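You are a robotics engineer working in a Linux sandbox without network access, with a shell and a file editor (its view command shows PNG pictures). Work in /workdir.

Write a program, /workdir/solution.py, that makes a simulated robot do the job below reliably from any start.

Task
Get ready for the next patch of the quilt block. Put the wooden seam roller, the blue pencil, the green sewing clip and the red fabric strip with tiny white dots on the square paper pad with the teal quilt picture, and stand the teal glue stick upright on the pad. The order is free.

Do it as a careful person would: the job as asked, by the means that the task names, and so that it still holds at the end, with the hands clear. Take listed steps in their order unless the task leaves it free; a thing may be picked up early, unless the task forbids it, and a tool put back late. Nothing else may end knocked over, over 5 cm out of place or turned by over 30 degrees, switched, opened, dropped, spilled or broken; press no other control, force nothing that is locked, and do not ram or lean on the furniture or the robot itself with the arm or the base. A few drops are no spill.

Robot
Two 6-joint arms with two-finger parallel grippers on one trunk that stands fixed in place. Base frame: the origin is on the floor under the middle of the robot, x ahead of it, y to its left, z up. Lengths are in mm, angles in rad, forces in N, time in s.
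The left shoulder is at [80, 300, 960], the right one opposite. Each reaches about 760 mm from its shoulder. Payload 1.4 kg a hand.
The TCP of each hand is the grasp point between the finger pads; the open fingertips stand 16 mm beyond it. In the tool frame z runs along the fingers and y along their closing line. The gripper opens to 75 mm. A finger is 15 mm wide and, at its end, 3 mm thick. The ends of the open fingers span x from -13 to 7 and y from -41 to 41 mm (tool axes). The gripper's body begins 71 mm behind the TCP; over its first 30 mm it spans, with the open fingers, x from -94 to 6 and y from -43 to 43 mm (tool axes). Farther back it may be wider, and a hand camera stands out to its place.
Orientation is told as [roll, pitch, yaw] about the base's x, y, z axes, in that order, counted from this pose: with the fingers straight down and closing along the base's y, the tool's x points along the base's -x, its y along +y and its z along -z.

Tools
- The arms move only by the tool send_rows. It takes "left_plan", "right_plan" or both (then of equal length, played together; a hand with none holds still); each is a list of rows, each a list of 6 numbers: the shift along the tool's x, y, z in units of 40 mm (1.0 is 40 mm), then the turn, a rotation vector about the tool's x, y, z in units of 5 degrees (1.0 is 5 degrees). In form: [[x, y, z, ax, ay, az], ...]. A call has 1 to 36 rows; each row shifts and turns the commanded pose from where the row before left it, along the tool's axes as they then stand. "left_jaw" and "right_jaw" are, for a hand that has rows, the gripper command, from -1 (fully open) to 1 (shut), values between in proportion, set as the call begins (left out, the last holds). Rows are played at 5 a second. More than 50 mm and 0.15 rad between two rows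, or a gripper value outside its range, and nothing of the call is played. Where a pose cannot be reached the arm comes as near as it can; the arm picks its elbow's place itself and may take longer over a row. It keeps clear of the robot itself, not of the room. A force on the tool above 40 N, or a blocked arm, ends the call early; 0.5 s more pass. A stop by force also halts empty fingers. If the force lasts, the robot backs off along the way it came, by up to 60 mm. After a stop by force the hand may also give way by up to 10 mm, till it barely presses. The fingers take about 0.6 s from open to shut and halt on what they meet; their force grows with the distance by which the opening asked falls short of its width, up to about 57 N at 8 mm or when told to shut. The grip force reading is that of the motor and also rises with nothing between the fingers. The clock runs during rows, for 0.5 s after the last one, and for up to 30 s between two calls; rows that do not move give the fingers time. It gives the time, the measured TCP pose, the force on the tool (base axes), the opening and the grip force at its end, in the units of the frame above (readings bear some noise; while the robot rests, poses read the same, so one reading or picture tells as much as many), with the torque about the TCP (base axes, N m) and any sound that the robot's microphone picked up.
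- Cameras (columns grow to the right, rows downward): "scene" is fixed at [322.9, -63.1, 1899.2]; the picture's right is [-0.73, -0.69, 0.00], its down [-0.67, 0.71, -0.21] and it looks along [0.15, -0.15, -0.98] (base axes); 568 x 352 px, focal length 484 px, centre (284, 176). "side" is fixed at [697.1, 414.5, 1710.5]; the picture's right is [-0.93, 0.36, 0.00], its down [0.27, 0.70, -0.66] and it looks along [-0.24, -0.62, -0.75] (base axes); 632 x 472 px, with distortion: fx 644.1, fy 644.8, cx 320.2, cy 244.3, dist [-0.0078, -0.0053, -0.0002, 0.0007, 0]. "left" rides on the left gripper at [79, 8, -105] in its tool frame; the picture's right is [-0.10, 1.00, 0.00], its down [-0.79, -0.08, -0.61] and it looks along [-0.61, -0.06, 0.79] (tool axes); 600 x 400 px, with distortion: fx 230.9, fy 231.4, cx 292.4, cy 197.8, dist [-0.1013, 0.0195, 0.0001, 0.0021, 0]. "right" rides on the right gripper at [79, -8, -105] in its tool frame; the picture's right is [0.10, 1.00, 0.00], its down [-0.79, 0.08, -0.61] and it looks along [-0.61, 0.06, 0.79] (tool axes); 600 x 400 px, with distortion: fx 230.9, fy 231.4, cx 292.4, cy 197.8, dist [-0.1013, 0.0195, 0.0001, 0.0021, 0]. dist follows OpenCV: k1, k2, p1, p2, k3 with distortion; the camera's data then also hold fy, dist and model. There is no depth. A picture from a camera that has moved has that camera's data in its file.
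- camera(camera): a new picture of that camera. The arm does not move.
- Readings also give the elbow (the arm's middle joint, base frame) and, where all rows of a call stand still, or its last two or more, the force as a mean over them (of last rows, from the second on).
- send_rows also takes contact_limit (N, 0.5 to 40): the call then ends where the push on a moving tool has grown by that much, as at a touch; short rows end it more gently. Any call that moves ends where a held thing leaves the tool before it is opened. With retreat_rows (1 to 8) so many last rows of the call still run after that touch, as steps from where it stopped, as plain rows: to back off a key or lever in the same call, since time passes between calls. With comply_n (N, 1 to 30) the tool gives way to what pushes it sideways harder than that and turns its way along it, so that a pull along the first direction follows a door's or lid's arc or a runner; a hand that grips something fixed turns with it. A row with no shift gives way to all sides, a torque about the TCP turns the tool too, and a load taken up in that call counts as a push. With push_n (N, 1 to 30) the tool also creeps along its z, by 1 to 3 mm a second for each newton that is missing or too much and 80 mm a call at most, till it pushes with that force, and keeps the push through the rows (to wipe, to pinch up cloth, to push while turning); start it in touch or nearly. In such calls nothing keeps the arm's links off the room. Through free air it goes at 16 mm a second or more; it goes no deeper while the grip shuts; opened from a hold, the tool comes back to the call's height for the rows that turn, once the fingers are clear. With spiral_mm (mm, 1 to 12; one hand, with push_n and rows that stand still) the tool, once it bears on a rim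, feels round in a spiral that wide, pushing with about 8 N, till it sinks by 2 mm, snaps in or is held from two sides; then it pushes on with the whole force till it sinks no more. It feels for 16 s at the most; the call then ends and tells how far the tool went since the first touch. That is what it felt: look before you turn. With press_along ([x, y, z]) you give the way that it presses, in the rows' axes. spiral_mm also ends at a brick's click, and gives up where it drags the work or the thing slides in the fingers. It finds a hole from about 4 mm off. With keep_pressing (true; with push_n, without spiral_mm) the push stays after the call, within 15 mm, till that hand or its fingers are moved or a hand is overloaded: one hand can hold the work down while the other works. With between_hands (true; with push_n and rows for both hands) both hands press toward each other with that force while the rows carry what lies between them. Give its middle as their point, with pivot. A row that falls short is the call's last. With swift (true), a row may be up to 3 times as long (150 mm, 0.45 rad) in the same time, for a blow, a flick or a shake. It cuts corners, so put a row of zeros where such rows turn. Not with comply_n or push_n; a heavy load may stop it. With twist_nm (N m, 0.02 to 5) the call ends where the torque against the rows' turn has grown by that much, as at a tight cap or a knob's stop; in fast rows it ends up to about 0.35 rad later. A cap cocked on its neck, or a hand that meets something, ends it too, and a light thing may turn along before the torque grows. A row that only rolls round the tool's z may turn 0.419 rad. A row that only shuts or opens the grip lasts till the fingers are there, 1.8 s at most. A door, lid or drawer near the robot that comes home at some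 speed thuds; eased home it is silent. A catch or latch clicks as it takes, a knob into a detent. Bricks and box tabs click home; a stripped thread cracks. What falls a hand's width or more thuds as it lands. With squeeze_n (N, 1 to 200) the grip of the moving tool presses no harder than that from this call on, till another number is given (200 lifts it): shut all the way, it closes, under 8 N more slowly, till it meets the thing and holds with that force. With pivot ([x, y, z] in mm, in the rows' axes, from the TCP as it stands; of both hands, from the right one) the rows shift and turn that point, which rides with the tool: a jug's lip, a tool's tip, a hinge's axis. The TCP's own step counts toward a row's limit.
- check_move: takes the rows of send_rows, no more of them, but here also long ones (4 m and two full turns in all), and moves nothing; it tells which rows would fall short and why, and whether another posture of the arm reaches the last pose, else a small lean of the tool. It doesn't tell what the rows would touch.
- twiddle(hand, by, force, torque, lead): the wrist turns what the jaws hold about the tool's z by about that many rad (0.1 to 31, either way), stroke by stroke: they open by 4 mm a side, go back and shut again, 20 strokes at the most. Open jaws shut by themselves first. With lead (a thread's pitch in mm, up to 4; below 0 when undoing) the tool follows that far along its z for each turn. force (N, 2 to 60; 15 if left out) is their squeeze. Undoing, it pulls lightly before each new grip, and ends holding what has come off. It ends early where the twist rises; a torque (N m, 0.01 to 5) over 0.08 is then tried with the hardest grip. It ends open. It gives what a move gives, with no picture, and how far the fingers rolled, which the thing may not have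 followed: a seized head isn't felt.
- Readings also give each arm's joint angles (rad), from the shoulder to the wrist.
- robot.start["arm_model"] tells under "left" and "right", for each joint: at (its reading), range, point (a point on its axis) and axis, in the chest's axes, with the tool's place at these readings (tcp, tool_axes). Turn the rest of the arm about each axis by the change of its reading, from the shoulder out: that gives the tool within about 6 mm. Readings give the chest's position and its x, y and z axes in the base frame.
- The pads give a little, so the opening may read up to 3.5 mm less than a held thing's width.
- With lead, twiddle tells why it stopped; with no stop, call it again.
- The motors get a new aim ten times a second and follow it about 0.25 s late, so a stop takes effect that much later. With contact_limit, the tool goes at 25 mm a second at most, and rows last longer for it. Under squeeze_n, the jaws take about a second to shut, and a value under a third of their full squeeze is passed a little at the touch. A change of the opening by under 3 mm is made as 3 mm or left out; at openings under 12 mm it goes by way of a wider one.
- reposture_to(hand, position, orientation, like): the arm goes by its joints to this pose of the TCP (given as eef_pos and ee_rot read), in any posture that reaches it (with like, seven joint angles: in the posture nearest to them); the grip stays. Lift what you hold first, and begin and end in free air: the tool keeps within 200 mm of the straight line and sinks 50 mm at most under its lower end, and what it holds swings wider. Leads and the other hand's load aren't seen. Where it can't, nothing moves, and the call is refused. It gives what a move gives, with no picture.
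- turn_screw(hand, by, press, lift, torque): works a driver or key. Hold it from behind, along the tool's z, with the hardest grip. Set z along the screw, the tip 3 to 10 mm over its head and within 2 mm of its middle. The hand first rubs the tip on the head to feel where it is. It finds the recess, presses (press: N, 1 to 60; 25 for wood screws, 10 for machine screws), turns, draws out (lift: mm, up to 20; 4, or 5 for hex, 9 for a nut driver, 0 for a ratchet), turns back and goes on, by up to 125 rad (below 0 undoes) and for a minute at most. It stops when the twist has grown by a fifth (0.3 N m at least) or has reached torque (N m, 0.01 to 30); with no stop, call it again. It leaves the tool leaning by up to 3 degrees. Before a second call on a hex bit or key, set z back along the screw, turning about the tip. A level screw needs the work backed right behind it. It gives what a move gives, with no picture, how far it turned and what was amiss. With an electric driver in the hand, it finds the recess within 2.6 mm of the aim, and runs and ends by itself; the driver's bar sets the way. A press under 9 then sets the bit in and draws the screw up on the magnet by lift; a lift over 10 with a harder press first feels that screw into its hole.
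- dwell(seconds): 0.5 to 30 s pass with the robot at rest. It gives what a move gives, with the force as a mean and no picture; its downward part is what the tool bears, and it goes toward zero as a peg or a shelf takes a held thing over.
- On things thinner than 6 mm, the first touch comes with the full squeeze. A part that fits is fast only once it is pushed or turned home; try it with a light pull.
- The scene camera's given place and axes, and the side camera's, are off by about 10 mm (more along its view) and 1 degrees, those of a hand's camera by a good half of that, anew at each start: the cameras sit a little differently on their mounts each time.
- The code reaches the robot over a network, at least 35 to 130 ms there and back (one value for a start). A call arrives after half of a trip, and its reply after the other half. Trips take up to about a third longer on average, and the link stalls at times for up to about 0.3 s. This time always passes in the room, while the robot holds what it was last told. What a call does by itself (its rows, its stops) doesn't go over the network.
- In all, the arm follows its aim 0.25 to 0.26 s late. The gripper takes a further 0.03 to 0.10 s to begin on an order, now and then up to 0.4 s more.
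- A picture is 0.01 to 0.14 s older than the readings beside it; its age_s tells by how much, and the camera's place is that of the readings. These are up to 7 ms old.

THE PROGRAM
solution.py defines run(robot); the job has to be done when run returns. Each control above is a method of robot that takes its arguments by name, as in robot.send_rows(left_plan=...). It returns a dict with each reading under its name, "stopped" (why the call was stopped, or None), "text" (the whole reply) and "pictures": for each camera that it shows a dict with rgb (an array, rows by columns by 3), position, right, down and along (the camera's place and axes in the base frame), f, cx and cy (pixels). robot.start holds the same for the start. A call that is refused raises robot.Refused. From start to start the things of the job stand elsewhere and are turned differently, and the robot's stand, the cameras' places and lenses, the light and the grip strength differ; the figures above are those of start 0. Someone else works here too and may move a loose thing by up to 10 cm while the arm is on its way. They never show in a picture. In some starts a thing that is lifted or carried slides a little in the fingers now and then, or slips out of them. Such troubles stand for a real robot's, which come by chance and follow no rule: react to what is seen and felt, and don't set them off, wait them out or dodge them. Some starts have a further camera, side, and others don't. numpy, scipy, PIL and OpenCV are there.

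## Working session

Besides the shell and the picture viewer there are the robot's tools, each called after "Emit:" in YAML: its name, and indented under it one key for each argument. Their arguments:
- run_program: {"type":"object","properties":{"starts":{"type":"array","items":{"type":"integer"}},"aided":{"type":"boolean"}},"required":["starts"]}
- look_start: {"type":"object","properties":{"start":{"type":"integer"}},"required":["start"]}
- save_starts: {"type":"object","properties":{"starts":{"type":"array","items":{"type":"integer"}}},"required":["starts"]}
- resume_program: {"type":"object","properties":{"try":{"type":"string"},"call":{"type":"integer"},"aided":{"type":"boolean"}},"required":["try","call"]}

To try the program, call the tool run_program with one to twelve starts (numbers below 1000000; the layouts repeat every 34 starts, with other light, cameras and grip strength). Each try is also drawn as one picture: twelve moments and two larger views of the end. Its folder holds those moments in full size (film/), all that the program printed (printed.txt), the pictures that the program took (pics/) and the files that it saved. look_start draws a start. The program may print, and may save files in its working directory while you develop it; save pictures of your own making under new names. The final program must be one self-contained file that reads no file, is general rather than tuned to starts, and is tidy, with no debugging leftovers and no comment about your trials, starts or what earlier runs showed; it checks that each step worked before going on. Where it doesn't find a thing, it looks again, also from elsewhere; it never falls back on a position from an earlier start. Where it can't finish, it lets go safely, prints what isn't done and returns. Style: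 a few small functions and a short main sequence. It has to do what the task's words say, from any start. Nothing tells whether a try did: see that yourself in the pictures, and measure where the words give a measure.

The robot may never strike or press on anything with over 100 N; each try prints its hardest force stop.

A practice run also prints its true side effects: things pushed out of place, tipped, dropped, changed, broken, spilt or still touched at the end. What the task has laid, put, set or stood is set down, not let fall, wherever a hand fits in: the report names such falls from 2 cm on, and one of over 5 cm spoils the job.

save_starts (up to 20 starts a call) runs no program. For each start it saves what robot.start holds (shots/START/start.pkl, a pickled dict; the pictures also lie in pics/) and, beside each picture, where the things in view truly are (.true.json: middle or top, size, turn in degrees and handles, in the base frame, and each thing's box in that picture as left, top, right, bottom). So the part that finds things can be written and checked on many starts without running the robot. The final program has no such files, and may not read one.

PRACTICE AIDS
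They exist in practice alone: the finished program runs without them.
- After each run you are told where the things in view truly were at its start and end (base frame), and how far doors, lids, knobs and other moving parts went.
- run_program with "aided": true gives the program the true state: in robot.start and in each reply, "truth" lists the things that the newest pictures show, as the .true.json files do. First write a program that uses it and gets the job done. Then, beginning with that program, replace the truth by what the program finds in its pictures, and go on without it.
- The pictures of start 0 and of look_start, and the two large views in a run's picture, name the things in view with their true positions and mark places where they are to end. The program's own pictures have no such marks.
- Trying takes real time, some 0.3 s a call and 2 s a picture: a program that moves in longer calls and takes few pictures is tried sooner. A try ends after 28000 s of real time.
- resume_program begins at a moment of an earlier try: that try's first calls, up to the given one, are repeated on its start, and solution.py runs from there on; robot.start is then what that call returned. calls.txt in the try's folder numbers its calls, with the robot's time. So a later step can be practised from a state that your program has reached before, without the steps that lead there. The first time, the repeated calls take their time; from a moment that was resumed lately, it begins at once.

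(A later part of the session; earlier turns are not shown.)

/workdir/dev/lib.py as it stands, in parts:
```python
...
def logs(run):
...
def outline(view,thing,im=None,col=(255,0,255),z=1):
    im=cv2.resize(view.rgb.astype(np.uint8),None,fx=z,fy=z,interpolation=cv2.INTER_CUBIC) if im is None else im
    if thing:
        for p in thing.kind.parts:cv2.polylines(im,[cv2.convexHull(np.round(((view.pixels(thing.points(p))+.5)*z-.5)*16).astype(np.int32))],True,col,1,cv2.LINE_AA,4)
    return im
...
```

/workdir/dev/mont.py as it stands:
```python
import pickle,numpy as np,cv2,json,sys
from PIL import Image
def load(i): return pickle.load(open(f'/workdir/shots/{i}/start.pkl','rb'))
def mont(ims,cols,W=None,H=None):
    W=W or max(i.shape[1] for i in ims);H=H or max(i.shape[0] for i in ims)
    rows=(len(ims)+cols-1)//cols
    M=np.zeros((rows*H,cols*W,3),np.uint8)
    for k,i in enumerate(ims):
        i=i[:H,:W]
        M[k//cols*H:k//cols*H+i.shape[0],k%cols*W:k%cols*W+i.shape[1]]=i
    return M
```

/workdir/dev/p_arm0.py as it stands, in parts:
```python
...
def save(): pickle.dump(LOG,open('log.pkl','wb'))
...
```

Emit:
run_program:
  starts: [3,12,4,6,8,9,10,11]
  aided: true

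```text
start 3: the program ran to its end; ended at 722 s after 282 calls; force stops 0; side effects: none; picture: runs/009_start3/film.png
truly, at the start (base frame, mm): dotted fabric strip middle [539.0, -26.0, 902.0], its own corners [[490.0, -2.0, 900.0], [496.0, -38.0, 900.0], [588.0, -48.0, 900.0], [582.0, -11.0, 900.0]], 100% lying open; foundation paper pad middle [404.0, 202.0, 903.0], turned -136.0 degrees; seam roller middle [458.0, 429.0, 911.0], turned -178.0 degrees; pencil middle [416.0, -177.0, 904.0], turned 158.0 degrees; sewing clip middle [374.0, -86.0, 904.0], turned -48.0 degrees; glue stick middle [610.0, 120.0, 942.0], turned -90.0 degrees; seam roller wheel middle [396.0, 427.0, 915.0], turned to 9.5 degrees (shut 0.0, open 360.0); glue stick cap middle [610.0, 120.0, 982.0], turned -90.0 degrees; spare bobbin middle [628.0, -487.0, 912.0], turned -90.0 degrees; green clip jaw middle [375.0, -87.0, 908.0], turned to -0.0 degrees (shut 0.0, open 36.0); wound bobbin middle [628.0, -523.0, 912.0], turned -90.0 degrees; wound bobbin middle [668.0, -487.0, 912.0], turned -90.0 degrees; spare bobbin middle [668.0, -523.0, 912.0], turned -90.0 degrees
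truly, at the end (base frame, mm): dotted fabric strip middle [471.0, 178.0, 910.0], its own corners [[442.0, 139.0, 907.0], [478.0, 138.0, 907.0], [501.0, 198.0, 910.0], [464.0, 195.0, 908.0]], 88% lying open; foundation paper pad middle [402.0, 199.0, 903.0], turned -136.0 degrees; seam roller middle [374.0, 170.0, 918.0], turned 135.0 degrees; pencil middle [416.0, -177.0, 904.0], turned 158.0 degrees; sewing clip middle [375.0, 256.0, 911.0], turned -76.0 degrees; glue stick middle [424.0, 186.0, 947.0], turned -42.0 degrees; green clip jaw middle [375.0, 255.0, 915.0], turned to -0.0 degrees (shut 0.0, open 36.0); seam roller wheel middle [331.0, 214.0, 922.0], turned to 32.1 degrees (shut 0.0, open 360.0); iron cord middle [619.0, 615.0, 921.0]; wound bobbin middle [628.0, -523.0, 912.0], turned -90.0 degrees; spare bobbin middle [628.0, -487.0, 912.0], turned -90.0 degrees; glue stick cap middle [424.0, 186.0, 987.0], turned -42.0 degrees; spare bobbin middle [668.0, -523.0, 912.0], turned -90.0 degrees
truly, parts that move: seam roller wheel turns from 0 (shut) to 360 (open) degrees: 9.5 at the start, 8.9 to 32.1 on the way, 32.1 at the end; green clip jaw turns from 0 (shut) to 36 (open) degrees: -0 at the start, -0 to 0.1 on the way, -0 at the end; iron heat dial turns from 0 (shut) to 210 (open) degrees: 0 at the start, 0 to 0 on the way, 0 at the end; iron steam button slides from 0 (shut) to 4 (open) mm: -0 at the start, -0 to -0 on the way, -0 at the end; iron spray button slides from 0 (shut) to 4 (open) mm: -0 at the start, -0 to -0 on the way, -0 at the end; thread tension dial turns from -90 (shut) to 90 (open) degrees: -0 at the start, -0 to -0 on the way, -0 at the end; thread take-up lever turns from 0 (shut) to 48 (open) degrees: 0.2 at the start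, 0.2 to 0.2 on the way, 0.2 at the end; presser foot lever turns from 0 (shut) to 50 (open) degrees: 49.4 at the start, 49.4 to 49.4 on the way, 49.4 at the end
Not on the pad: pencil
sim 722 s, real 410 s

start 12: the program ran to its end; ended at 422 s after 194 calls; force stops 0; side effects: none; picture: runs/009_start12/film.png
truly, at the start (base frame, mm): dotted fabric strip middle [539.0, -226.0, 902.0], its own corners [[490.0, -202.0, 900.0], [496.0, -238.0, 900.0], [588.0, -248.0, 900.0], [582.0, -211.0, 900.0]], 100% lying open; foundation paper pad middle [424.0, -67.0, 903.0], turned 6.0 degrees; seam roller middle [368.0, 108.0, 911.0], turned -140.0 degrees; pencil middle [456.0, -347.0, 904.0], turned 24.0 degrees; sewing clip middle [323.0, -235.0, 904.0], turned 48.0 degrees; glue stick middle [610.0, -80.0, 942.0], turned -90.0 degrees; seam roller wheel middle [320.0, 68.0, 915.0], turned to 9.5 degrees (shut 0.0, open 360.0); green clip jaw middle [324.0, -234.0, 908.0], turned to -0.0 degrees (shut 0.0, open 36.0); iron cord middle [619.0, 415.0, 921.0]
truly, at the end (base frame, mm): dotted fabric strip middle [410.0, -128.0, 910.0], its own corners [[363.0, -125.0, 907.0], [384.0, -153.0, 907.0], [441.0, -144.0, 913.0], [428.0, -138.0, 908.0]], 79% lying open; foundation paper pad middle [425.0, -70.0, 903.0], turned 6.0 degrees; seam roller middle [428.0, -66.0, 918.0], turned 170.0 degrees; pencil middle [414.0, -8.0, 911.0], turned 6.0 degrees; sewing clip middle [481.0, -33.0, 911.0], turned 36.0 degrees; glue stick middle [445.0, -33.0, 947.0], turned -40.0 degrees; spare bobbin middle [628.0, -687.0, 912.0], turned -90.0 degrees; iron cord middle [619.0, 415.0, 921.0]; wound bobbin middle [628.0, -723.0, 912.0], turned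 -90.0 degrees
truly, parts that move: seam roller wheel turns from 0 (shut) to 360 (open) degrees: 9.5 at the start, 9.4 to 9.6 on the way, 9.6 at the end; green clip jaw turns from 0 (shut) to 36 (open) degrees: -0 at the start, -0 to 0.2 on the way, -0 at the end; iron heat dial turns from 0 (shut) to 210 (open) degrees: 0 at the start, 0 to 0 on the way, 0 at the end; thread tension dial turns from -90 (shut) to 90 (open) degrees: -0 at the start, -0 to -0 on the way, -0 at the end; thread take-up lever turns from 0 (shut) to 48 (open) degrees: 0.2 at the start, 0.2 to 0.2 on the way, 0.2 at the end; bobbin cover slides from 0 (shut) to 45 (open) mm: 0 at the start, 0 to 0 on the way, 0 at the end; presser foot slides from 0 (shut) to 9 (open) mm: 8.9 at the start, 8.9 to 8.9 on the way, 8.9 at the end; presser foot lever turns from 0 (shut) to 50 (open) degrees: 49.4 at the start, 49.4 to 49.4 on the way, 49.4 at the end
All five things are on the pad.
sim 422 s, real 271 s

start 4: the program ran to its end; ended at 443 s after 200 calls; force stops 0; side effects: none; picture: runs/009_start4/film.png
truly, at the start (base frame, mm): dotted fabric strip middle [539.0, -26.0, 902.0], its own corners [[490.0, -2.0, 900.0], [496.0, -38.0, 900.0], [588.0, -48.0, 900.0], [582.0, -11.0, 900.0]], 100% lying open; foundation paper pad middle [385.0, 128.0, 903.0], turned 16.0 degrees; seam roller middle [431.0, 380.0, 911.0], turned -147.0 degrees; pencil middle [371.0, -188.0, 904.0], turned -180.0 degrees; sewing clip middle [360.0, -61.0, 904.0], turned 18.0 degrees; glue stick middle [610.0, 120.0, 942.0], turned -90.0 degrees; seam roller wheel middle [380.0, 346.0, 915.0], turned to 9.5 degrees (shut 0.0, open 360.0); glue stick cap middle [610.0, 120.0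, 982.0], turned -90.0 degrees; green clip jaw middle [361.0, -61.0, 908.0], turned to -0.0 degrees (shut 0.0, open 36.0); spare bobbin middle [628.0, -487.0, 912.0], turned -90.0 degrees; wound bobbin middle [628.0, -523.0, 912.0], turned -90.0 degrees; wound bobbin middle [668.0, -487.0, 912.0], turned -90.0 degrees; spare bobbin middle [668.0, -523.0, 912.0], turned -90.0 degrees; bobbin tray middle [670.0, -505.0, 908.0], turned -90.0 degrees
truly, at the end (base frame, mm): dotted fabric strip middle [435.0, 86.0, 910.0], its own corners [[415.0, 89.0, 909.0], [417.0, 53.0, 907.0], [477.0, 109.0, 907.0], [443.0, 125.0, 908.0]], 90% lying open; foundation paper pad middle [384.0, 129.0, 903.0], turned 16.0 degrees; seam roller middle [335.0, 102.0, 918.0], turned 92.0 degrees; pencil middle [405.0, 116.0, 911.0], turned -119.0 degrees; sewing clip middle [371.0, 138.0, 911.0], turned -104.0 degrees; glue stick middle [391.0, 191.0, 947.0], turned -143.0 degrees; iron cord middle [619.0, 615.0, 921.0]; wound bobbin middle [628.0, -523.0, 912.0], turned -90.0 degrees; spare bobbin middle [628.0, -487.0, 912.0], turned -90.0 degrees; glue stick cap middle [391.0, 191.0, 987.0], turned -143.0 degrees; seam roller wheel middle [332.0, 163.0, 922.0], turned to 14.8 degrees (shut 0.0, open 360.0); spare bobbin middle [668.0, -523.0, 912.0], turned -90.0 degrees; wound bobbin middle [668.0, -487.0, 912.0], turned -90.0 degrees; bobbin tray middle [670.0, -505.0, 908.0], turned -90.0 degrees
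truly, parts that move: seam roller wheel turns from 0 (shut) to 360 (open) degrees: 9.5 at the start, 9.1 to 14.8 on the way, 14.8 at the end; green clip jaw turns from 0 (shut) to 36 (open) degrees: -0 at the start, -0 to -0 on the way, -0 at the end; iron heat dial turns from 0 (shut) to 210 (open) degrees: 0 at the start, 0 to 0 on the way, 0 at the end; sewing machine power switch turns from -14 (shut) to 14 (open) degrees: 14 at the start, 14 to 14 on the way, 14 at the end; speed slider slides from 0 (shut) to 40 (open) mm: 0 at the start, 0 to 0 on the way, 0 at the end; thread tension dial turns from -90 (shut) to 90 (open) degrees: -0 at the start, -0 to -0 on the way, -0 at the end; bobbin cover slides from 0 (shut) to 45 (open) mm: 0 at the start, 0 to 0 on the way, 0 at the end; iron steam button slides from 0 (shut) to 4 (open) mm: -0 at the start, -0 to -0 on the way, -0 at the end
All five things are on the pad.
sim 443 s, real 277 s

start 6: the program ran to its end; ended at 418 s after 182 calls; force stops 0; side effects: none; picture: runs/009_start6/film.png
truly, at the start (base frame, mm): dotted fabric strip middle [539.0, -26.0, 902.0], its own corners [[490.0, -2.0, 900.0], [496.0, -38.0, 900.0], [588.0, -48.0, 900.0], [582.0, -11.0, 900.0]], 100% lying open; foundation paper pad middle [404.0, 190.0, 903.0], turned 49.0 degrees; seam roller middle [491.0, 430.0, 911.0], turned 175.0 degrees; pencil middle [371.0, -118.0, 904.0], turned 28.0 degrees; sewing clip middle [421.0, -38.0, 904.0], turned 67.0 degrees; glue stick middle [610.0, 120.0, 942.0], turned -90.0 degrees; seam roller wheel middle [429.0, 436.0, 915.0], turned to 9.5 degrees (shut 0.0, open 360.0); glue stick cap middle [610.0, 120.0, 982.0], turned -90.0 degrees; green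 clip jaw middle [421.0, -37.0, 908.0], turned to -0.0 degrees (shut 0.0, open 36.0); spare bobbin middle [628.0, -487.0, 912.0], turned -90.0 degrees; wound bobbin middle [628.0, -523.0, 912.0], turned -90.0 degrees; wound bobbin middle [668.0, -487.0, 912.0], turned -90.0 degrees
truly, at the end (base frame, mm): dotted fabric strip middle [342.0, 213.0, 910.0], its own corners [[301.0, 180.0, 907.0], [333.0, 170.0, 907.0], [381.0, 247.0, 907.0], [345.0, 256.0, 907.0]], 100% lying open; foundation paper pad middle [402.0, 192.0, 903.0], turned 49.0 degrees; seam roller middle [455.0, 160.0, 918.0], turned 50.0 degrees; pencil middle [392.0, 197.0, 911.0], turned 79.0 degrees; sewing clip middle [408.0, 161.0, 911.0], turned 49.0 degrees; glue stick middle [433.0, 208.0, 947.0], turned -110.0 degrees; iron cord middle [619.0, 615.0, 921.0]; glue stick cap middle [433.0, 208.0, 987.0], turned -111.0 degrees; wound bobbin middle [628.0, -523.0, 912.0], turned -90.0 degrees; spare bobbin middle [628.0, -487.0, 912.0], turned -90.0 degrees
truly, parts that move: seam roller wheel turns from 0 (shut) to 360 (open) degrees: 9.5 at the start, 8.4 to 14.1 on the way, 14.1 at the end; green clip jaw turns from 0 (shut) to 36 (open) degrees: -0 at the start, -0 to 0.1 on the way, -0 at the end; iron heat dial turns from 0 (shut) to 210 (open) degrees: 0 at the start, 0 to 0 on the way, 0 at the end; sewing machine power switch turns from -14 (shut) to 14 (open) degrees: 14 at the start, 14 to 14 on the way, 14 at the end; stitch length dial turns from -60 (shut) to 60 (open) degrees: -60 at the start, -60 to -60 on the way, -60 at the end; speed slider slides from 0 (shut) to 40 (open) mm: 0 at the start, 0 to 0 on the way, 0 at the end; thread tension dial turns from -90 (shut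) to 90 (open) degrees: -0 at the start, -0 to -0 on the way, -0 at the end; bobbin cover slides from 0 (shut) to 45 (open) mm: 0 at the start, 0 to 0 on the way, 0 at the end
All five things are on the pad.
sim 418 s, real 268 s

start 8: the program ran to its end; ended at 346 s after 156 calls; force stops 0; side effects: none; picture: runs/009_start8/film.png
truly, at the start (base frame, mm): dotted fabric strip middle [539.0, -226.0, 902.0], its own corners [[490.0, -202.0, 900.0], [496.0, -238.0, 900.0], [588.0, -248.0, 900.0], [582.0, -211.0, 900.0]], 100% lying open; foundation paper pad middle [452.0, -59.0, 903.0], turned -91.0 degrees; seam roller middle [440.0, 122.0, 911.0], turned -54.0 degrees; pencil middle [517.0, -388.0, 904.0], turned -126.0 degrees; sewing clip middle [330.0, -242.0, 904.0], turned 175.0 degrees; glue stick middle [610.0, -80.0, 942.0], turned -90.0 degrees; green clip jaw middle [329.0, -242.0, 908.0], turned to -0.0 degrees (shut 0.0, open 36.0); seam roller wheel middle [476.0, 71.0, 915.0], turned to 9.5 degrees (shut 0.0, open 360.0); iron cord middle [619.0, 415.0, 921.0]
truly, at the end (base frame, mm): dotted fabric strip middle [433.0, -106.0, 909.0], its own corners [[399.0, -65.0, 907.0], [390.0, -99.0, 907.0], [465.0, -146.0, 907.0], [478.0, -111.0, 907.0]], 100% lying open; foundation paper pad middle [452.0, -60.0, 903.0], turned -91.0 degrees; seam roller middle [456.0, -13.0, 918.0], turned 0.0 degrees; pencil middle [459.0, -64.0, 911.0], turned 165.0 degrees; sewing clip middle [521.0, -54.0, 911.0], turned 163.0 degrees; glue stick middle [512.0, -105.0, 947.0], turned -116.0 degrees; iron cord middle [619.0, 415.0, 921.0]
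truly, parts that move: green clip jaw turns from 0 (shut) to 36 (open) degrees: -0 at the start, -0 to -0 on the way, -0 at the end; seam roller wheel turns from 0 (shut) to 360 (open) degrees: 9.5 at the start, 8 to 10.6 on the way, 10.5 at the end; iron heat dial turns from 0 (shut) to 210 (open) degrees: 0 at the start, 0 to 0 on the way, 0 at the end; iron steam button slides from 0 (shut) to 4 (open) mm: -0 at the start, -0 to -0 on the way, -0 at the end; thread tension dial turns from -90 (shut) to 90 (open) degrees: -0 at the start, -0 to -0 on the way, -0 at the end; bobbin cover slides from 0 (shut) to 45 (open) mm: 0 at the start, 0 to 0 on the way, 0 at the end; sewing machine power switch turns from -14 (shut) to 14 (open) degrees: 14 at the start, 14 to 14 on the way, 14 at the end; speed slider slides from 0 (shut) to 40 (open) mm: 0 at the start, 0 to 0 on the way, 0 at the end
All five things are on the pad.
sim 346 s, real 214 s

start 9: the program ran to its end; ended at 359 s after 166 calls; force stops 0; side effects: none; picture: runs/009_start9/film.png
truly, at the start (base frame, mm): dotted fabric strip middle [539.0, -26.0, 902.0], its own corners [[490.0, -2.0, 900.0], [496.0, -38.0, 900.0], [588.0, -48.0, 900.0], [582.0, -11.0, 900.0]], 100% lying open; foundation paper pad middle [430.0, 134.0, 903.0], turned 3.0 degrees; seam roller middle [448.0, 350.0, 911.0], turned -99.0 degrees; pencil middle [381.0, -56.0, 904.0], turned 169.0 degrees; sewing clip middle [413.0, -151.0, 904.0], turned -168.0 degrees; glue stick middle [610.0, 120.0, 942.0], turned -90.0 degrees; seam roller wheel middle [437.0, 288.0, 915.0], turned to 9.5 degrees (shut 0.0, open 360.0); glue stick cap middle [610.0, 120.0, 982.0], turned -90.0 degrees; green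 clip jaw middle [412.0, -151.0, 908.0], turned to -0.0 degrees (shut 0.0, open 36.0); spare bobbin middle [628.0, -487.0, 912.0], turned -90.0 degrees; wound bobbin middle [628.0, -523.0, 912.0], turned -90.0 degrees; wound bobbin middle [668.0, -487.0, 912.0], turned -90.0 degrees
truly, at the end (base frame, mm): dotted fabric strip middle [445.0, 100.0, 909.0], its own corners [[442.0, 153.0, 907.0], [415.0, 133.0, 907.0], [447.0, 48.0, 907.0], [477.0, 68.0, 907.0]], 100% lying open; foundation paper pad middle [426.0, 137.0, 903.0], turned 3.0 degrees; seam roller middle [447.0, 187.0, 920.0], turned -163.0 degrees; pencil middle [393.0, 134.0, 911.0], turned -120.0 degrees; sewing clip middle [402.0, 103.0, 911.0], turned -117.0 degrees; glue stick middle [482.0, 131.0, 947.0], turned -66.0 degrees; iron cord middle [619.0, 615.0, 921.0]; wound bobbin middle [628.0, -523.0, 912.0], turned -90.0 degrees; spare bobbin middle [628.0, -487.0, 912.0], turned -90.0 degrees; spare bobbin middle [668.0, -523.0, 912.0], turned -90.0 degrees
truly, parts that move: seam roller wheel turns from 0 (shut) to 360 (open) degrees: 9.5 at the start, -270.4 to 9.5 on the way, -269.8 at the end; green clip jaw turns from 0 (shut) to 36 (open) degrees: -0 at the start, -0 to -0 on the way, -0 at the end; iron heat dial turns from 0 (shut) to 210 (open) degrees: 0 at the start, 0 to 0 on the way, 0 at the end; thread tension dial turns from -90 (shut) to 90 (open) degrees: -0 at the start, -0 to -0 on the way, -0 at the end; bobbin cover slides from 0 (shut) to 45 (open) mm: 0 at the start, 0 to 0 on the way, 0 at the end; presser foot slides from 0 (shut) to 9 (open) mm: 8.9 at the start, 8.9 to 8.9 on the way, 8.9 at the end; sewing machine power switch turns from -14 (shut) to 14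 (open) degrees: 14 at the start, 14 to 14 on the way, 14 at the end; speed slider slides from 0 (shut) to 40 (open) mm: 0 at the start, 0 to 0 on the way, 0 at the end
All five things are on the pad.
sim 358 s, real 235 s

start 10: the program ran to its end; ended at 418 s after 193 calls; force stops 0; side effects: none; picture: runs/009_start10/film.png
truly, at the start (base frame, mm): dotted fabric strip middle [589.0, 24.0, 902.0], its own corners [[540.0, 48.0, 900.0], [546.0, 12.0, 900.0], [638.0, 2.0, 900.0], [632.0, 39.0, 900.0]], 100% lying open; foundation paper pad middle [455.0, 188.0, 903.0], turned 81.0 degrees; seam roller middle [543.0, 427.0, 911.0], turned 25.0 degrees; pencil middle [427.0, -14.0, 904.0], turned -33.0 degrees; sewing clip middle [477.0, -106.0, 904.0], turned -96.0 degrees; glue stick middle [660.0, 170.0, 942.0], turned -90.0 degrees; green clip jaw middle [477.0, -107.0, 908.0], turned to -0.0 degrees (shut 0.0, open 36.0); seam roller wheel middle [599.0, 453.0, 915.0], turned to 9.5 degrees (shut 0.0, open 360.0); glue stick cap middle [660.0, 170.0, 982.0], turned -90.0 degrees; spare bobbin middle [678.0, -437.0, 912.0], turned -90.0 degrees; wound bobbin middle [678.0, -473.0, 912.0], turned -90.0 degrees; wound bobbin middle [718.0, -437.0, 912.0], turned -90.0 degrees; bobbin tray middle [720.0, -455.0, 908.0], turned -90.0 degrees; seam allowance ruler middle [723.0, -145.0, 904.0], turned -4.0 degrees; spare bobbin middle [718.0, -473.0, 912.0], turned -90.0 degrees
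truly, at the end (base frame, mm): dotted fabric strip middle [486.0, 136.0, 909.0], its own corners [[438.0, 158.0, 907.0], [444.0, 123.0, 907.0], [533.0, 113.0, 907.0], [529.0, 151.0, 907.0]], 100% lying open; foundation paper pad middle [455.0, 188.0, 903.0], turned 81.0 degrees; seam roller middle [399.0, 190.0, 918.0], turned -98.0 degrees; pencil middle [465.0, 227.0, 911.0], turned -39.0 degrees; sewing clip middle [522.0, 226.0, 911.0], turned 6.0 degrees; glue stick middle [449.0, 198.0, 947.0], turned -65.0 degrees; glue stick cap middle [449.0, 198.0, 987.0], turned -65.0 degrees
truly, parts that move: green clip jaw turns from 0 (shut) to 36 (open) degrees: -0 at the start, -0 to -0 on the way, -0 at the end; seam roller wheel turns from 0 (shut) to 360 (open) degrees: 9.5 at the start, 9.5 to 31.5 on the way, 31.2 at the end; iron heat dial turns from 0 (shut) to 210 (open) degrees: 0 at the start, 0 to 0 on the way, 0 at the end; sewing machine power switch turns from -14 (shut) to 14 (open) degrees: 14 at the start, 14 to 14 on the way, 14 at the end; speed slider slides from 0 (shut) to 40 (open) mm: 0 at the start, 0 to 0 on the way, 0 at the end; iron steam button slides from 0 (shut) to 4 (open) mm: -0 at the start, -0 to -0 on the way, -0 at the end; iron spray button slides from 0 (shut) to 4 (open) mm: -0 at the start, -0 to -0 on the way, -0 at the end; thread tension dial turns from -90 (shut) to 90 (open) degrees: -0 at the start, -0 to -0 on the way, -0 at the end
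All five things are on the pad.
sim 418 s, real 255 s

start 11: the program ran to its end; ended at 396 s after 184 calls; force stops 0; side effects: none; picture: runs/009_start11/film.png
truly, at the start (base frame, mm): dotted fabric strip middle [539.0, -176.0, 902.0], its own corners [[490.0, -152.0, 900.0], [496.0, -188.0, 900.0], [588.0, -198.0, 900.0], [582.0, -161.0, 900.0]], 100% lying open; foundation paper pad middle [465.0, -7.0, 903.0], turned -94.0 degrees; seam roller middle [454.0, 197.0, 911.0], turned 116.0 degrees; pencil middle [488.0, -328.0, 904.0], turned -94.0 degrees; sewing clip middle [381.0, -289.0, 904.0], turned 172.0 degrees; glue stick middle [610.0, -30.0, 942.0], turned -90.0 degrees; seam roller wheel middle [427.0, 252.0, 915.0], turned to 9.5 degrees (shut 0.0, open 360.0); green clip jaw middle [380.0, -289.0, 908.0], turned to -0.0 degrees (shut 0.0, open 36.0); iron cord middle [619.0, 465.0, 921.0]; spare bobbin middle [628.0, -637.0, 912.0], turned -90.0 degrees
truly, at the end (base frame, mm): dotted fabric strip middle [457.0, -55.0, 910.0], its own corners [[409.0, -39.0, 907.0], [417.0, -74.0, 907.0], [506.0, -65.0, 908.0], [495.0, -37.0, 908.0]], 97% lying open; foundation paper pad middle [466.0, 3.0, 903.0], turned -94.0 degrees; seam roller middle [488.0, 54.0, 918.0], turned 174.0 degrees; pencil middle [469.0, -11.0, 911.0], turned -174.0 degrees; sewing clip middle [401.0, 18.0, 911.0], turned -80.0 degrees; glue stick middle [457.0, 15.0, 947.0], turned -74.0 degrees; spare bobbin middle [628.0, -637.0, 912.0], turned -90.0 degrees; wound bobbin middle [628.0, -673.0, 912.0], turned -90.0 degrees; iron cord middle [619.0, 465.0, 921.0]
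truly, parts that move: seam roller wheel turns from 0 (shut) to 360 (open) degrees: 9.5 at the start, 8.9 to 9.5 on the way, 9.1 at the end; green clip jaw turns from 0 (shut) to 36 (open) degrees: -0 at the start, -0 to -0 on the way, -0 at the end; iron heat dial turns from 0 (shut) to 210 (open) degrees: 0 at the start, 0 to 0 on the way, 0 at the end; thread tension dial turns from -90 (shut) to 90 (open) degrees: -0 at the start, -0 to -0 on the way, -0 at the end; thread take-up lever turns from 0 (shut) to 48 (open) degrees: 0.2 at the start, 0.2 to 0.2 on the way, 0.2 at the end; bobbin cover slides from 0 (shut) to 45 (open) mm: 0 at the start, 0 to 0 on the way, 0 at the end; presser foot slides from 0 (shut) to 9 (open) mm: 8.9 at the start, 8.9 to 8.9 on the way, 8.9 at the end; sewing machine power switch turns from -14 (shut) to 14 (open) degrees: 14 at the start, 14 to 14 on the way, 14 at the end
All five things are on the pad.
sim 396 s, real 255 s
```

```bash
cd /workdir/runs; grep -E 'cal |STOP|<<<<|PAD|NO |None|False|PARK' 009*/dbg.txt | sed 's/009_start//; s/\/dbg.txt//; s/tips.*//' | cut -c1-170 | awk '!/scene pencil/ || ++n<6'; grep -h INHAND 009*/dbg.txt | sed 's/.*TRUE//; s/^[^{]*//' | paste - - | cut -c1-220
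```

```text
10:  52.7 cal left ssssss share 0.75 
10:  92.4 cal right ssssss share 0.76 
10: 101.9   find#-1 scene clip: NONE true (array([475.6, -94.1]), np.float64(-96.0), 904.0, 0) <<<<
10: 107.3   find#1 hand clip: NONE true (array([475.6, -94.1]), np.float64(-96.0), 904.0, 0) <<<<
10: 181.9   find#8 hand clip: [ 471.4 -103.4]  -97 c0.90 m-223 err [ 9.7 -3.3] -1 <<<<
10: 299.1    STOP stopped in row 16 (left hand): the held thing left the tool; the commanded pose is now the measured one ['stopped in row 16 (left hand): the held thing 
10: 299.1   carried False w 0.0 over [130.8 177.   22.9]
10: 407.9   find#-1 scene stick: NONE true (array([448.2, 209.9]), np.float64(-65.0), 947.0, 0) <<<<
10: 407.9   find#-1 scene stick: NONE true (array([448.2, 209.9]), np.float64(-65.0), 947.0, 0) <<<<
11:  45.1 cal left ssssss share 0.93 
11:  87.3 cal right ssssss share 0.83 
11: 116.8   carried False w 0.4 over [  86.9 -115.6   31.5]
11: 289.8 PAD MOVED [0.3 6.2] -0.04872659580740286
11: 335.9 PAD MOVED [0.5 3. ] -0.026804881197337184
11: 382.3   find#-1 scene stick: NONE true (array([445.4,  -0.5]), np.float64(286.0), 947.0, 0) <<<<
11: 382.3   find#-1 scene stick: NONE true (array([445.4,  -0.5]), np.float64(286.0), 947.0, 0) <<<<
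12:  40.0 cal left ssssss share 0.74 
12:  90.0 cal right ssssss share 0.86 
12:  96.8   find#-1 scene pencil: NONE true (array([ 434.2, -343.5]), np.float64(23.0), 904.0, 0) <<<<
12: 103.4   find#1 hand pencil: NONE true (array([ 434.2, -343.5]), np.float64(23.0), 904.0, 0) <<<<
12: 135.1   pick w 0.0 29.1 None
12: 244.7   find#18 hand pencil: NONE true (array([ 394.5, -393. ]), np.float64(23.0), 904.0, 0) <<<<
12: 250.9   find#-1 scene pencil: NONE true (array([ 394.5, -393. ]), np.float64(23.0), 904.0, 0) <<<<
12: 357.7 PAD MOVED [ 0.4 -2.7] 0.11042326154208273
12: 408.2   find#-1 scene clip: NONE true (array([463.6, -29.9]), np.float64(35.0), 911.0, 0) <<<<
12: 408.2   find#-1 scene stick: NONE true (array([427.7, -29.4]), np.float64(-41.0), 947.0, 0) <<<<
12: 408.2   find#-1 scene clip: NONE true (array([463.6, -29.9]), np.float64(35.0), 911.0, 0) <<<<
12: 414.8   find#-1 scene stick: NONE true (array([427.7, -29.4]), np.float64(-41.0), 947.0, 0) <<<<
3:  41.0 cal left ssssss share 0.96 
3:  84.2 cal right ssssss share 0.78 
3: 106.6   find#1 hand strip: [556.8 -30. ]  172 c0.73 m-224 err [17.8 -2.2] -1 <<<<
3: 121.9   pick w 0.0 43.2 None
3: 128.8   find#3 hand strip: [565.  -34.5]  168 c0.67 m-235 err [21.5 -2.2] -1 <<<<
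3: 150.2   find#5 hand strip: [557.1 -32.8]  166 c0.73 m-228 err [13.5 -2.1] -2 <<<<
3: 162.3   pick w 0.0 44.5 None
3: 169.2   find#7 hand strip: [570.6 -22.3]  176 c0.62 m-227 err [23.4 -2.1] -1 <<<<
3: 204.4   pick w 0.0 44.3 None
3: 211.5   find#11 hand strip: [577.9 -21. ]  174 c0.61 m-232 err [26.8 -3.2] -2 <<<<
3: 249.1   pick w 0.0 0.8 None
3: 256.1   find#15 hand strip: [565.1 -17.9]   -5 c0.72 m-220 err [10.7  0.1] 0 <<<<
3: 295.9   carried False w 0.0 over [ 126.5 -183.1   24.6]
3: 322.0   find#22 hand strip: [571.1  -8. ]  168 c0.71 m-219 err [11.9 -0.7] -0 <<<<
3: 335.2   pick w 0.0 45.2 None
3: 342.2   find#24 hand strip: [588.4 -12.4]  165 c0.60 m-235 err [26.9 -0.8] -1 <<<<
3: 363.3   find#26 hand strip: [573.3  -8.7]  168 c0.70 m-222 err [11.4 -0.9] 2 <<<<
3: 470.6   find#36 hand pencil: [ 443.5 -191.7]  158 c0.81 m-295 err [-31.7   3.7] 1 <<<<
3: 495.7   find#38 hand pencil: [ 447.1 -193.3]  158 c0.79 m-299 err [-35.6   3.8] 1 <<<<
3: 520.7   find#40 hand pencil: [ 449.4 -194.4]  158 c0.79 m-301 err [-38.1   3.9] 1 <<<<
3: 545.7   find#42 hand pencil: [ 444.8 -192.5]  158 c0.81 m-297 err [-33.2   3.9] 1 <<<<
3: 570.7   find#44 hand pencil: [ 449.9 -194.3]  158 c0.78 m-302 err [-38.6   3.7] 1 <<<<
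3: 595.5   find#46 hand pencil: [ 450.1 -194.6]  158 c0.78 m-302 err [-38.8   3.9] 1 <<<<
3: 620.6   find#48 hand pencil: [ 447.7 -193.5]  158 c0.79 m-299 err [-36.2   3.8] 1 <<<<
3: 631.4   PARK off [ 0.4 -1.3  3.  -1.8 -0.4  0. ]
3: 675.6 PAD MOVED [-2.5 -3.3] 0.2802459697425829
3: 721.8   PARK off [ 0.7 -2.   3.6 -1.8 -0.6 -0.3]
4:  46.2 cal left ssssss share 0.80 
4:  96.0 cal right ssssss share 0.82 
4: 128.9   pick w 0.0 43.1 None
4: 188.0   find#8 hand strip: [462.7  82.1]   49 c0.73 m-4 err [11.9 -0.7] 2 <<<<
4: 271.3   pick w 0.0 38.3 None
4: 323.6   find#22 hand pencil: [429.6 111.4]   61 c0.84 m6 err [-9.2  2.8] -0 <<<<
4: 332.9   find#23 scene strip: [460.6  81.3]   49 c0.68 m-2 err [ 9.8 -1.2] 2 <<<<
4: 385.0   find#28 scene strip: [460.6  81.3]   49 c0.68 m-3 err [ 9.8 -1.2] 2 <<<<
4: 433.5   find#33 scene strip: [460.6  81.3]   49 c0.68 m-3 err [ 9.8 -1.2] 2 <<<<
4: 433.5   find#-1 scene stick: NONE true (array([408.1, 179.6]), np.float64(-143.0), 947.0, 0) <<<<
4: 433.5   find#34 scene strip: [460.6  81.3]   49 c0.68 m-3 err [ 9.8 -1.2] 2 <<<<
4: 433.5   find#-1 scene stick: NONE true (array([408.1, 179.6]), np.float64(-143.0), 947.0, 0) <<<<
6:  48.7 cal left sss-sss share 0.79 
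6:  98.7 cal right ssssss share 0.86 
6: 138.1   pick w 0.0 19.5 None
6: 165.0   find#6 hand strip: [560.9 -37.3]  166 c0.73 m-218 err [14.  -6.3] -4 <<<<
6: 304.1   find#19 hand pencil: [403.7 226.2]   78 c0.79 m-9 err [32.9  0.6] -1 <<<<
6: 367.6 PAD MOVED [-1.9  2. ] 0.15184252311298155
8:  47.3 cal left ssssss share 0.85 
8:  87.3 cal right ssssss share 0.92 
8: 334.1   find#-1 scene stick: NONE true (array([ 499.1, -114.8]), np.float64(244.0), 947.0, 0) <<<<
8: 334.1   find#-1 scene stick: NONE true (array([ 499.1, -114.8]), np.float64(244.0), 947.0, 0) <<<<
9:  41.1 cal left ssssss share 0.85 
9:  91.0 cal right ssssss share 0.84 
9: 208.7 PAD MOVED [-3.4  1.7] -0.48781530499362086
{'top_z': 944.0, 'lies_open': 0.73} INHAND [11.1 -2.1  1.2]	{'tilt': 0, 'foot_top_z': [935.0, 944.0]} INHAND [-1.8 -1.9  2.6]
{'tilt': 1, 'foot_top_z': [933.0, 942.0]} INHAND [-5.2  0.1  1.9]	{'tilt': 3, 'foot_top_z': [896.0, 926.0]} INHAND [ 12.1  21.1 -31.1]
{'tilt': 4, 'foot_top_z': [929.0, 961.0]} INHAND [ 0.3  3.1 -0.8]	{'tilt': 1, 'foot_top_z': [937.0, 1018.0]} INHAND [ 0.7  0.3 -7.4]
{'top_z': 948.0, 'lies_open': 0.65} INHAND [ -2.9   3.4 -11.3]	{'top_z': 948.0, 'lies_open': 0.5} INHAND [8.6 0.4 1.5]
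{'tilt': 1, 'foot_top_z': [935.0, 944.0]} INHAND [ 0.4 -2.1 -1.9]	{'tilt': 11, 'foot_top_z': [935.0, 945.0]} INHAND [ 3.4 -1.4 -1.5]
{'tilt': 5, 'foot_top_z': [931.0, 964.0]} INHAND [ 2.4  0.4 -3.3]	{'tilt': 0, 'foot_top_z': [928.0, 1009.0]} INHAND [-0.4 -1.4 -8.5]
{'top_z': 951.0, 'lies_open': 0.44} INHAND [ 5.1 -7.4 -5.3]	{'tilt': 1, 'foot_top_z': [939.0, 948.0]} INHAND [ 0.1 -1.9 -1.2]
{'tilt': 18, 'foot_top_z': [934.0, 948.0]} INHAND [-5.1 -1.5 -2.7]	{'tilt': 4, 'foot_top_z': [928.0, 960.0]} INHAND [-3.   1.8  0.4]
{'tilt': 1, 'foot_top_z': [959.0, 1039.0]} INHAND [-3.3 -1.4 -9.6]	{'top_z': 917.0, 'lies_open': 0.9} INHAND [  1.8  12.3 -27.6]
{'top_z': 941.0, 'lies_open': 0.69} INHAND [ 9.1 -2.9 -2.1]	{'tilt': 0, 'foot_top_z': [928.0, 936.0]} INHAND [-2.   0.7  2.9]
{'tilt': 3, 'foot_top_z': [926.0, 956.0]} INHAND [-1.7  2.2 -3.4]	{'tilt': 2, 'foot_top_z': [929.0, 1010.0]} INHAND [  3.7   2.1 -10.7]
{'top_z': 939.0, 'lies_open': 0.65} INHAND [ 17.    0.2 -10. ]	{'tilt': 1, 'foot_top_z': [939.0, 948.0]} INHAND [-0.4  1.2  2.2]
{'tilt': 4, 'foot_top_z': [937.0, 947.0]} INHAND [-6.4 -1.8 -2.4]	{'tilt': 0, 'foot_top_z': [931.0, 955.0]} INHAND [-1.   2.4 -2. ]
{'tilt': 0, 'foot_top_z': [935.0, 1015.0]} INHAND [ 1.5 -0.3 -7.8]	{'top_z': 952.0, 'lies_open': 0.69} INHAND [ 6.4 -0.7  4.7]
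{'tilt': 0, 'foot_top_z': [929.0, 937.0]} INHAND [ 1.9 -2.1 -3.2]	{'tilt': 6, 'foot_top_z': [934.0, 946.0]} INHAND [-10.8  -2.4  -4.5]
{'tilt': 5, 'foot_top_z': [931.0, 963.0]} INHAND [-4.8  2.  -1.8]	{'tilt': 0, 'foot_top_z': [960.0, 1041.0]} INHAND [-3.3  0.3 -7.9]
{'top_z': 943.0, 'lies_open': 0.66} INHAND [11.1 -0.2 -2. ]	{'tilt': 1, 'foot_top_z': [938.0, 947.0]} INHAND [ 3.5  0.6 -1.4]
{'tilt': 3, 'foot_top_z': [937.0, 946.0]} INHAND [ 2.   0.5 -2.7]	{'tilt': 2, 'foot_top_z': [931.0, 960.0]} INHAND [ 3.9  0.1 -2.9]
{'tilt': 1, 'foot_top_z': [930.0, 1011.0]} INHAND [ 0.4  1.7 -8.9]	{'top_z': 943.0, 'lies_open': 0.64} INHAND [11.3 -2.1 -1. ]
{'tilt': 1, 'foot_top_z': [938.0, 947.0]} INHAND [ 2.1 -2.6 -2.8]	{'tilt': 32, 'foot_top_z': [937.0, 950.0]} INHAND [-3.8 -0.7  3.1]
{'tilt': 4, 'foot_top_z': [927.0, 961.0]} INHAND [-1.1 -1.6 -1.2]	{'tilt': 2, 'foot_top_z': [931.0, 1012.0]} INHAND [-3.2 -0.7 -8.9]
```

```bash
cd /workdir/runs; grep -E 'PLAN fab|touch|pick' 009_start3/dbg.txt | head -22 | cut -c1-120; grep -h -A4 'PLAN fab' 009_start{4,6,8,9,10,11,12}/dbg.txt | grep -E 'PLAN|touch|pick' | cut -c8-75 | paste - - - | cut -c1-190; cd ../dev; cat > t17.py <<'EOF'
from lib import *
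L=logs('009_start3');ims=[]
for i in (1,2,3,35,36):
    l=L[i];tr=replace(l['got'],xy=l['true'][0]);ims.append(outline(l['view'],tr,outline(l['view'],l['got']),(255,255,0)))
l=logs('009_start6')[19];ims.append(outline(l['view'],replace(l['got'],xy=l['true'][0]),outline(l['view'],l['got']),(255,255,0)))
Image.fromarray(mont(ims,3)).save('z.png')
EOF
python3 t17.py
```

```text
  93.5 PLAN fabric strip left tilt 40 lean 0 skew 0 [541.3 -24.9] -> [390.4 238.1] 119 m9
 119.8   touch err [ 7.9 -4.9  3.1] lag [ 8.4 -5.6 13.8] w 26.1
 121.9   pick w 0.0 43.2 None
 138.1 PLAN fabric strip left tilt 40 lean 0 skew 0 [545.1 -27. ] -> [453.3 204.9] 104 m15
 160.3   touch err [ 8.5 -5.8  2.9] lag [ 8.  -8.1 13.5] w 26.1
 162.3   pick w 0.0 44.5 None
 178.5 PLAN fabric strip left tilt 40 lean 0 skew 0 [547.  -16.7] -> [378.1 257.5] -136 m17
 202.3   touch err [11.4 -6.4  2.6] lag [10.1 -8.6 18.5] w 26.1
 204.4   pick w 0.0 44.3 None
 220.9 PLAN fabric strip right tilt 35 lean 0 skew 0 [551. -14.] -> [423.3 145.1] 29 m12
 242.4   touch err [7.9 3.3 0.3] lag [ 6.3  4.9 12.5] w 26.1
 249.1   pick w 0.0 0.8 None
 264.2 PLAN fabric strip right tilt 40 lean 0 skew 0 [553.3 -14.8] -> [433.2 160.8] 74 m8
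 286.4   touch err [11.6  5.7  0.2] lag [10.2  6.5 13.9] w 26.1
 293.0   pick w 1.6 0.0 [ 7.1 -0.  -6.8]
 310.4 PLAN fabric strip left tilt 40 lean -0 skew 0 [558.7  -2.1] -> [423.9 170.5] 119 m9
 333.2   touch err [ 8.1 -4.7  3. ] lag [ 7.6 -5.2 12.7] w 26.1
 335.2   pick w 0.0 45.2 None
 351.4 PLAN fabric strip left tilt 40 lean -0 skew 0 [560.  -2.] -> [468.5 175.9] -136 m13
 373.3   touch err [ 8.3 -5.   2.7] lag [ 7.7 -5.6 13.5] w 26.1
 375.7   pick w 1.2 58.0 [ 9.3  0.  -4.9]
 388.6   touch err [ 1.6 -0.9  0.5] lag [ 1.  -4.3  0. ] w 1.2
PLAN fabric strip right tilt 40 lean -9 skew 0 [561.6 -37. ] -> [387	  touch err [8.5 3.2 2.8] lag [ 9.5  3.2 18. ] w 25.8	  pick w 0.0 43.1 None
PLAN fabric strip left tilt 40 lean 0 skew 0 [563.9 -35.8] -> [436.5	  touch err [10.5 -8.   3.8] lag [10.2 -6.7 15.2] w 26.2	  pick w 1.4 44.4 [12.1  0.  -6.1]
PLAN fabric strip right tilt 40 lean 0 skew 0 [544.5 -29.3] -> [434.	  touch err [9.9 2.8 1.3] lag [10.9  4.9 18.3] w 26.5	  pick w 0.0 19.5 None
PLAN fabric strip left tilt 40 lean -0 skew 0 [549.5 -30.2] -> [339.	  touch err [10.8 -7.8  6.9] lag [12.3 -7.8 20.2] w 25.9	  pick w 1.4 58.7 [14.6  0.  -4.2]
PLAN fabric strip right tilt 20 lean 0 skew 0 [ 526.9 -237. ] -> [ 4	  touch err [7.1 0.  0.6] lag [ 6.4  1.2 14.9] w 25.5	  pick w 1.4 58.1 [ 8.4 -0.  -3.2]
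PLAN fabric strip left tilt 40 lean 0 skew 0 [500.7 -21.2] -> [409.5	  touch err [10.4 -5.2  3.9] lag [ 7.5 -6.3 18.1] w 25.5	  pick w 1.4 56.8 [11.9  0.  -5.8]
PLAN fabric strip left tilt 45 lean 0 skew 0 [586.9  36. ] -> [473. 	  touch err [11.3 -6.2  4.2] lag [10.5 -5.5 17.2] w 26.2	  pick w 1.4 46.2 [11.9  0.  -6.6]
PLAN fabric strip right tilt 20 lean 0 skew 0 [ 529.2 -192.8] -> [44	  touch err [6.3 0.6 1. ] lag [ 5.7  2.9 13.6] w 26.3	  pick w 0.5 37.0 [ 7.4 -0.  -1.9]
PLAN fabric strip right tilt 20 lean 0 skew 0 [ 525.2 -188.2] -> [43	  touch err [5.4 1.3 1.1] lag [ 6.4  1.  12.9] w 26.5	  pick w 1.6 31.9 [ 8.3  0.  -2.4]
PLAN fabric strip right tilt 20 lean 0 skew 0 [ 521. -224.] -> [448.	  touch err [ 8.7  0.2 -0.7] lag [ 8.1  1.6 20. ] w 25.9	  pick w 0.0 29.1 None
PLAN fabric strip right tilt 20 lean -0 skew 0 [ 523.7 -225.3] -> [ 	  touch err [ 6.6 -0.3 -0.6] lag [ 4.7  1.1 13.7] w 25.6	  pick w 1.4 60.2 [ 8.7 -0.  -4. ]
```

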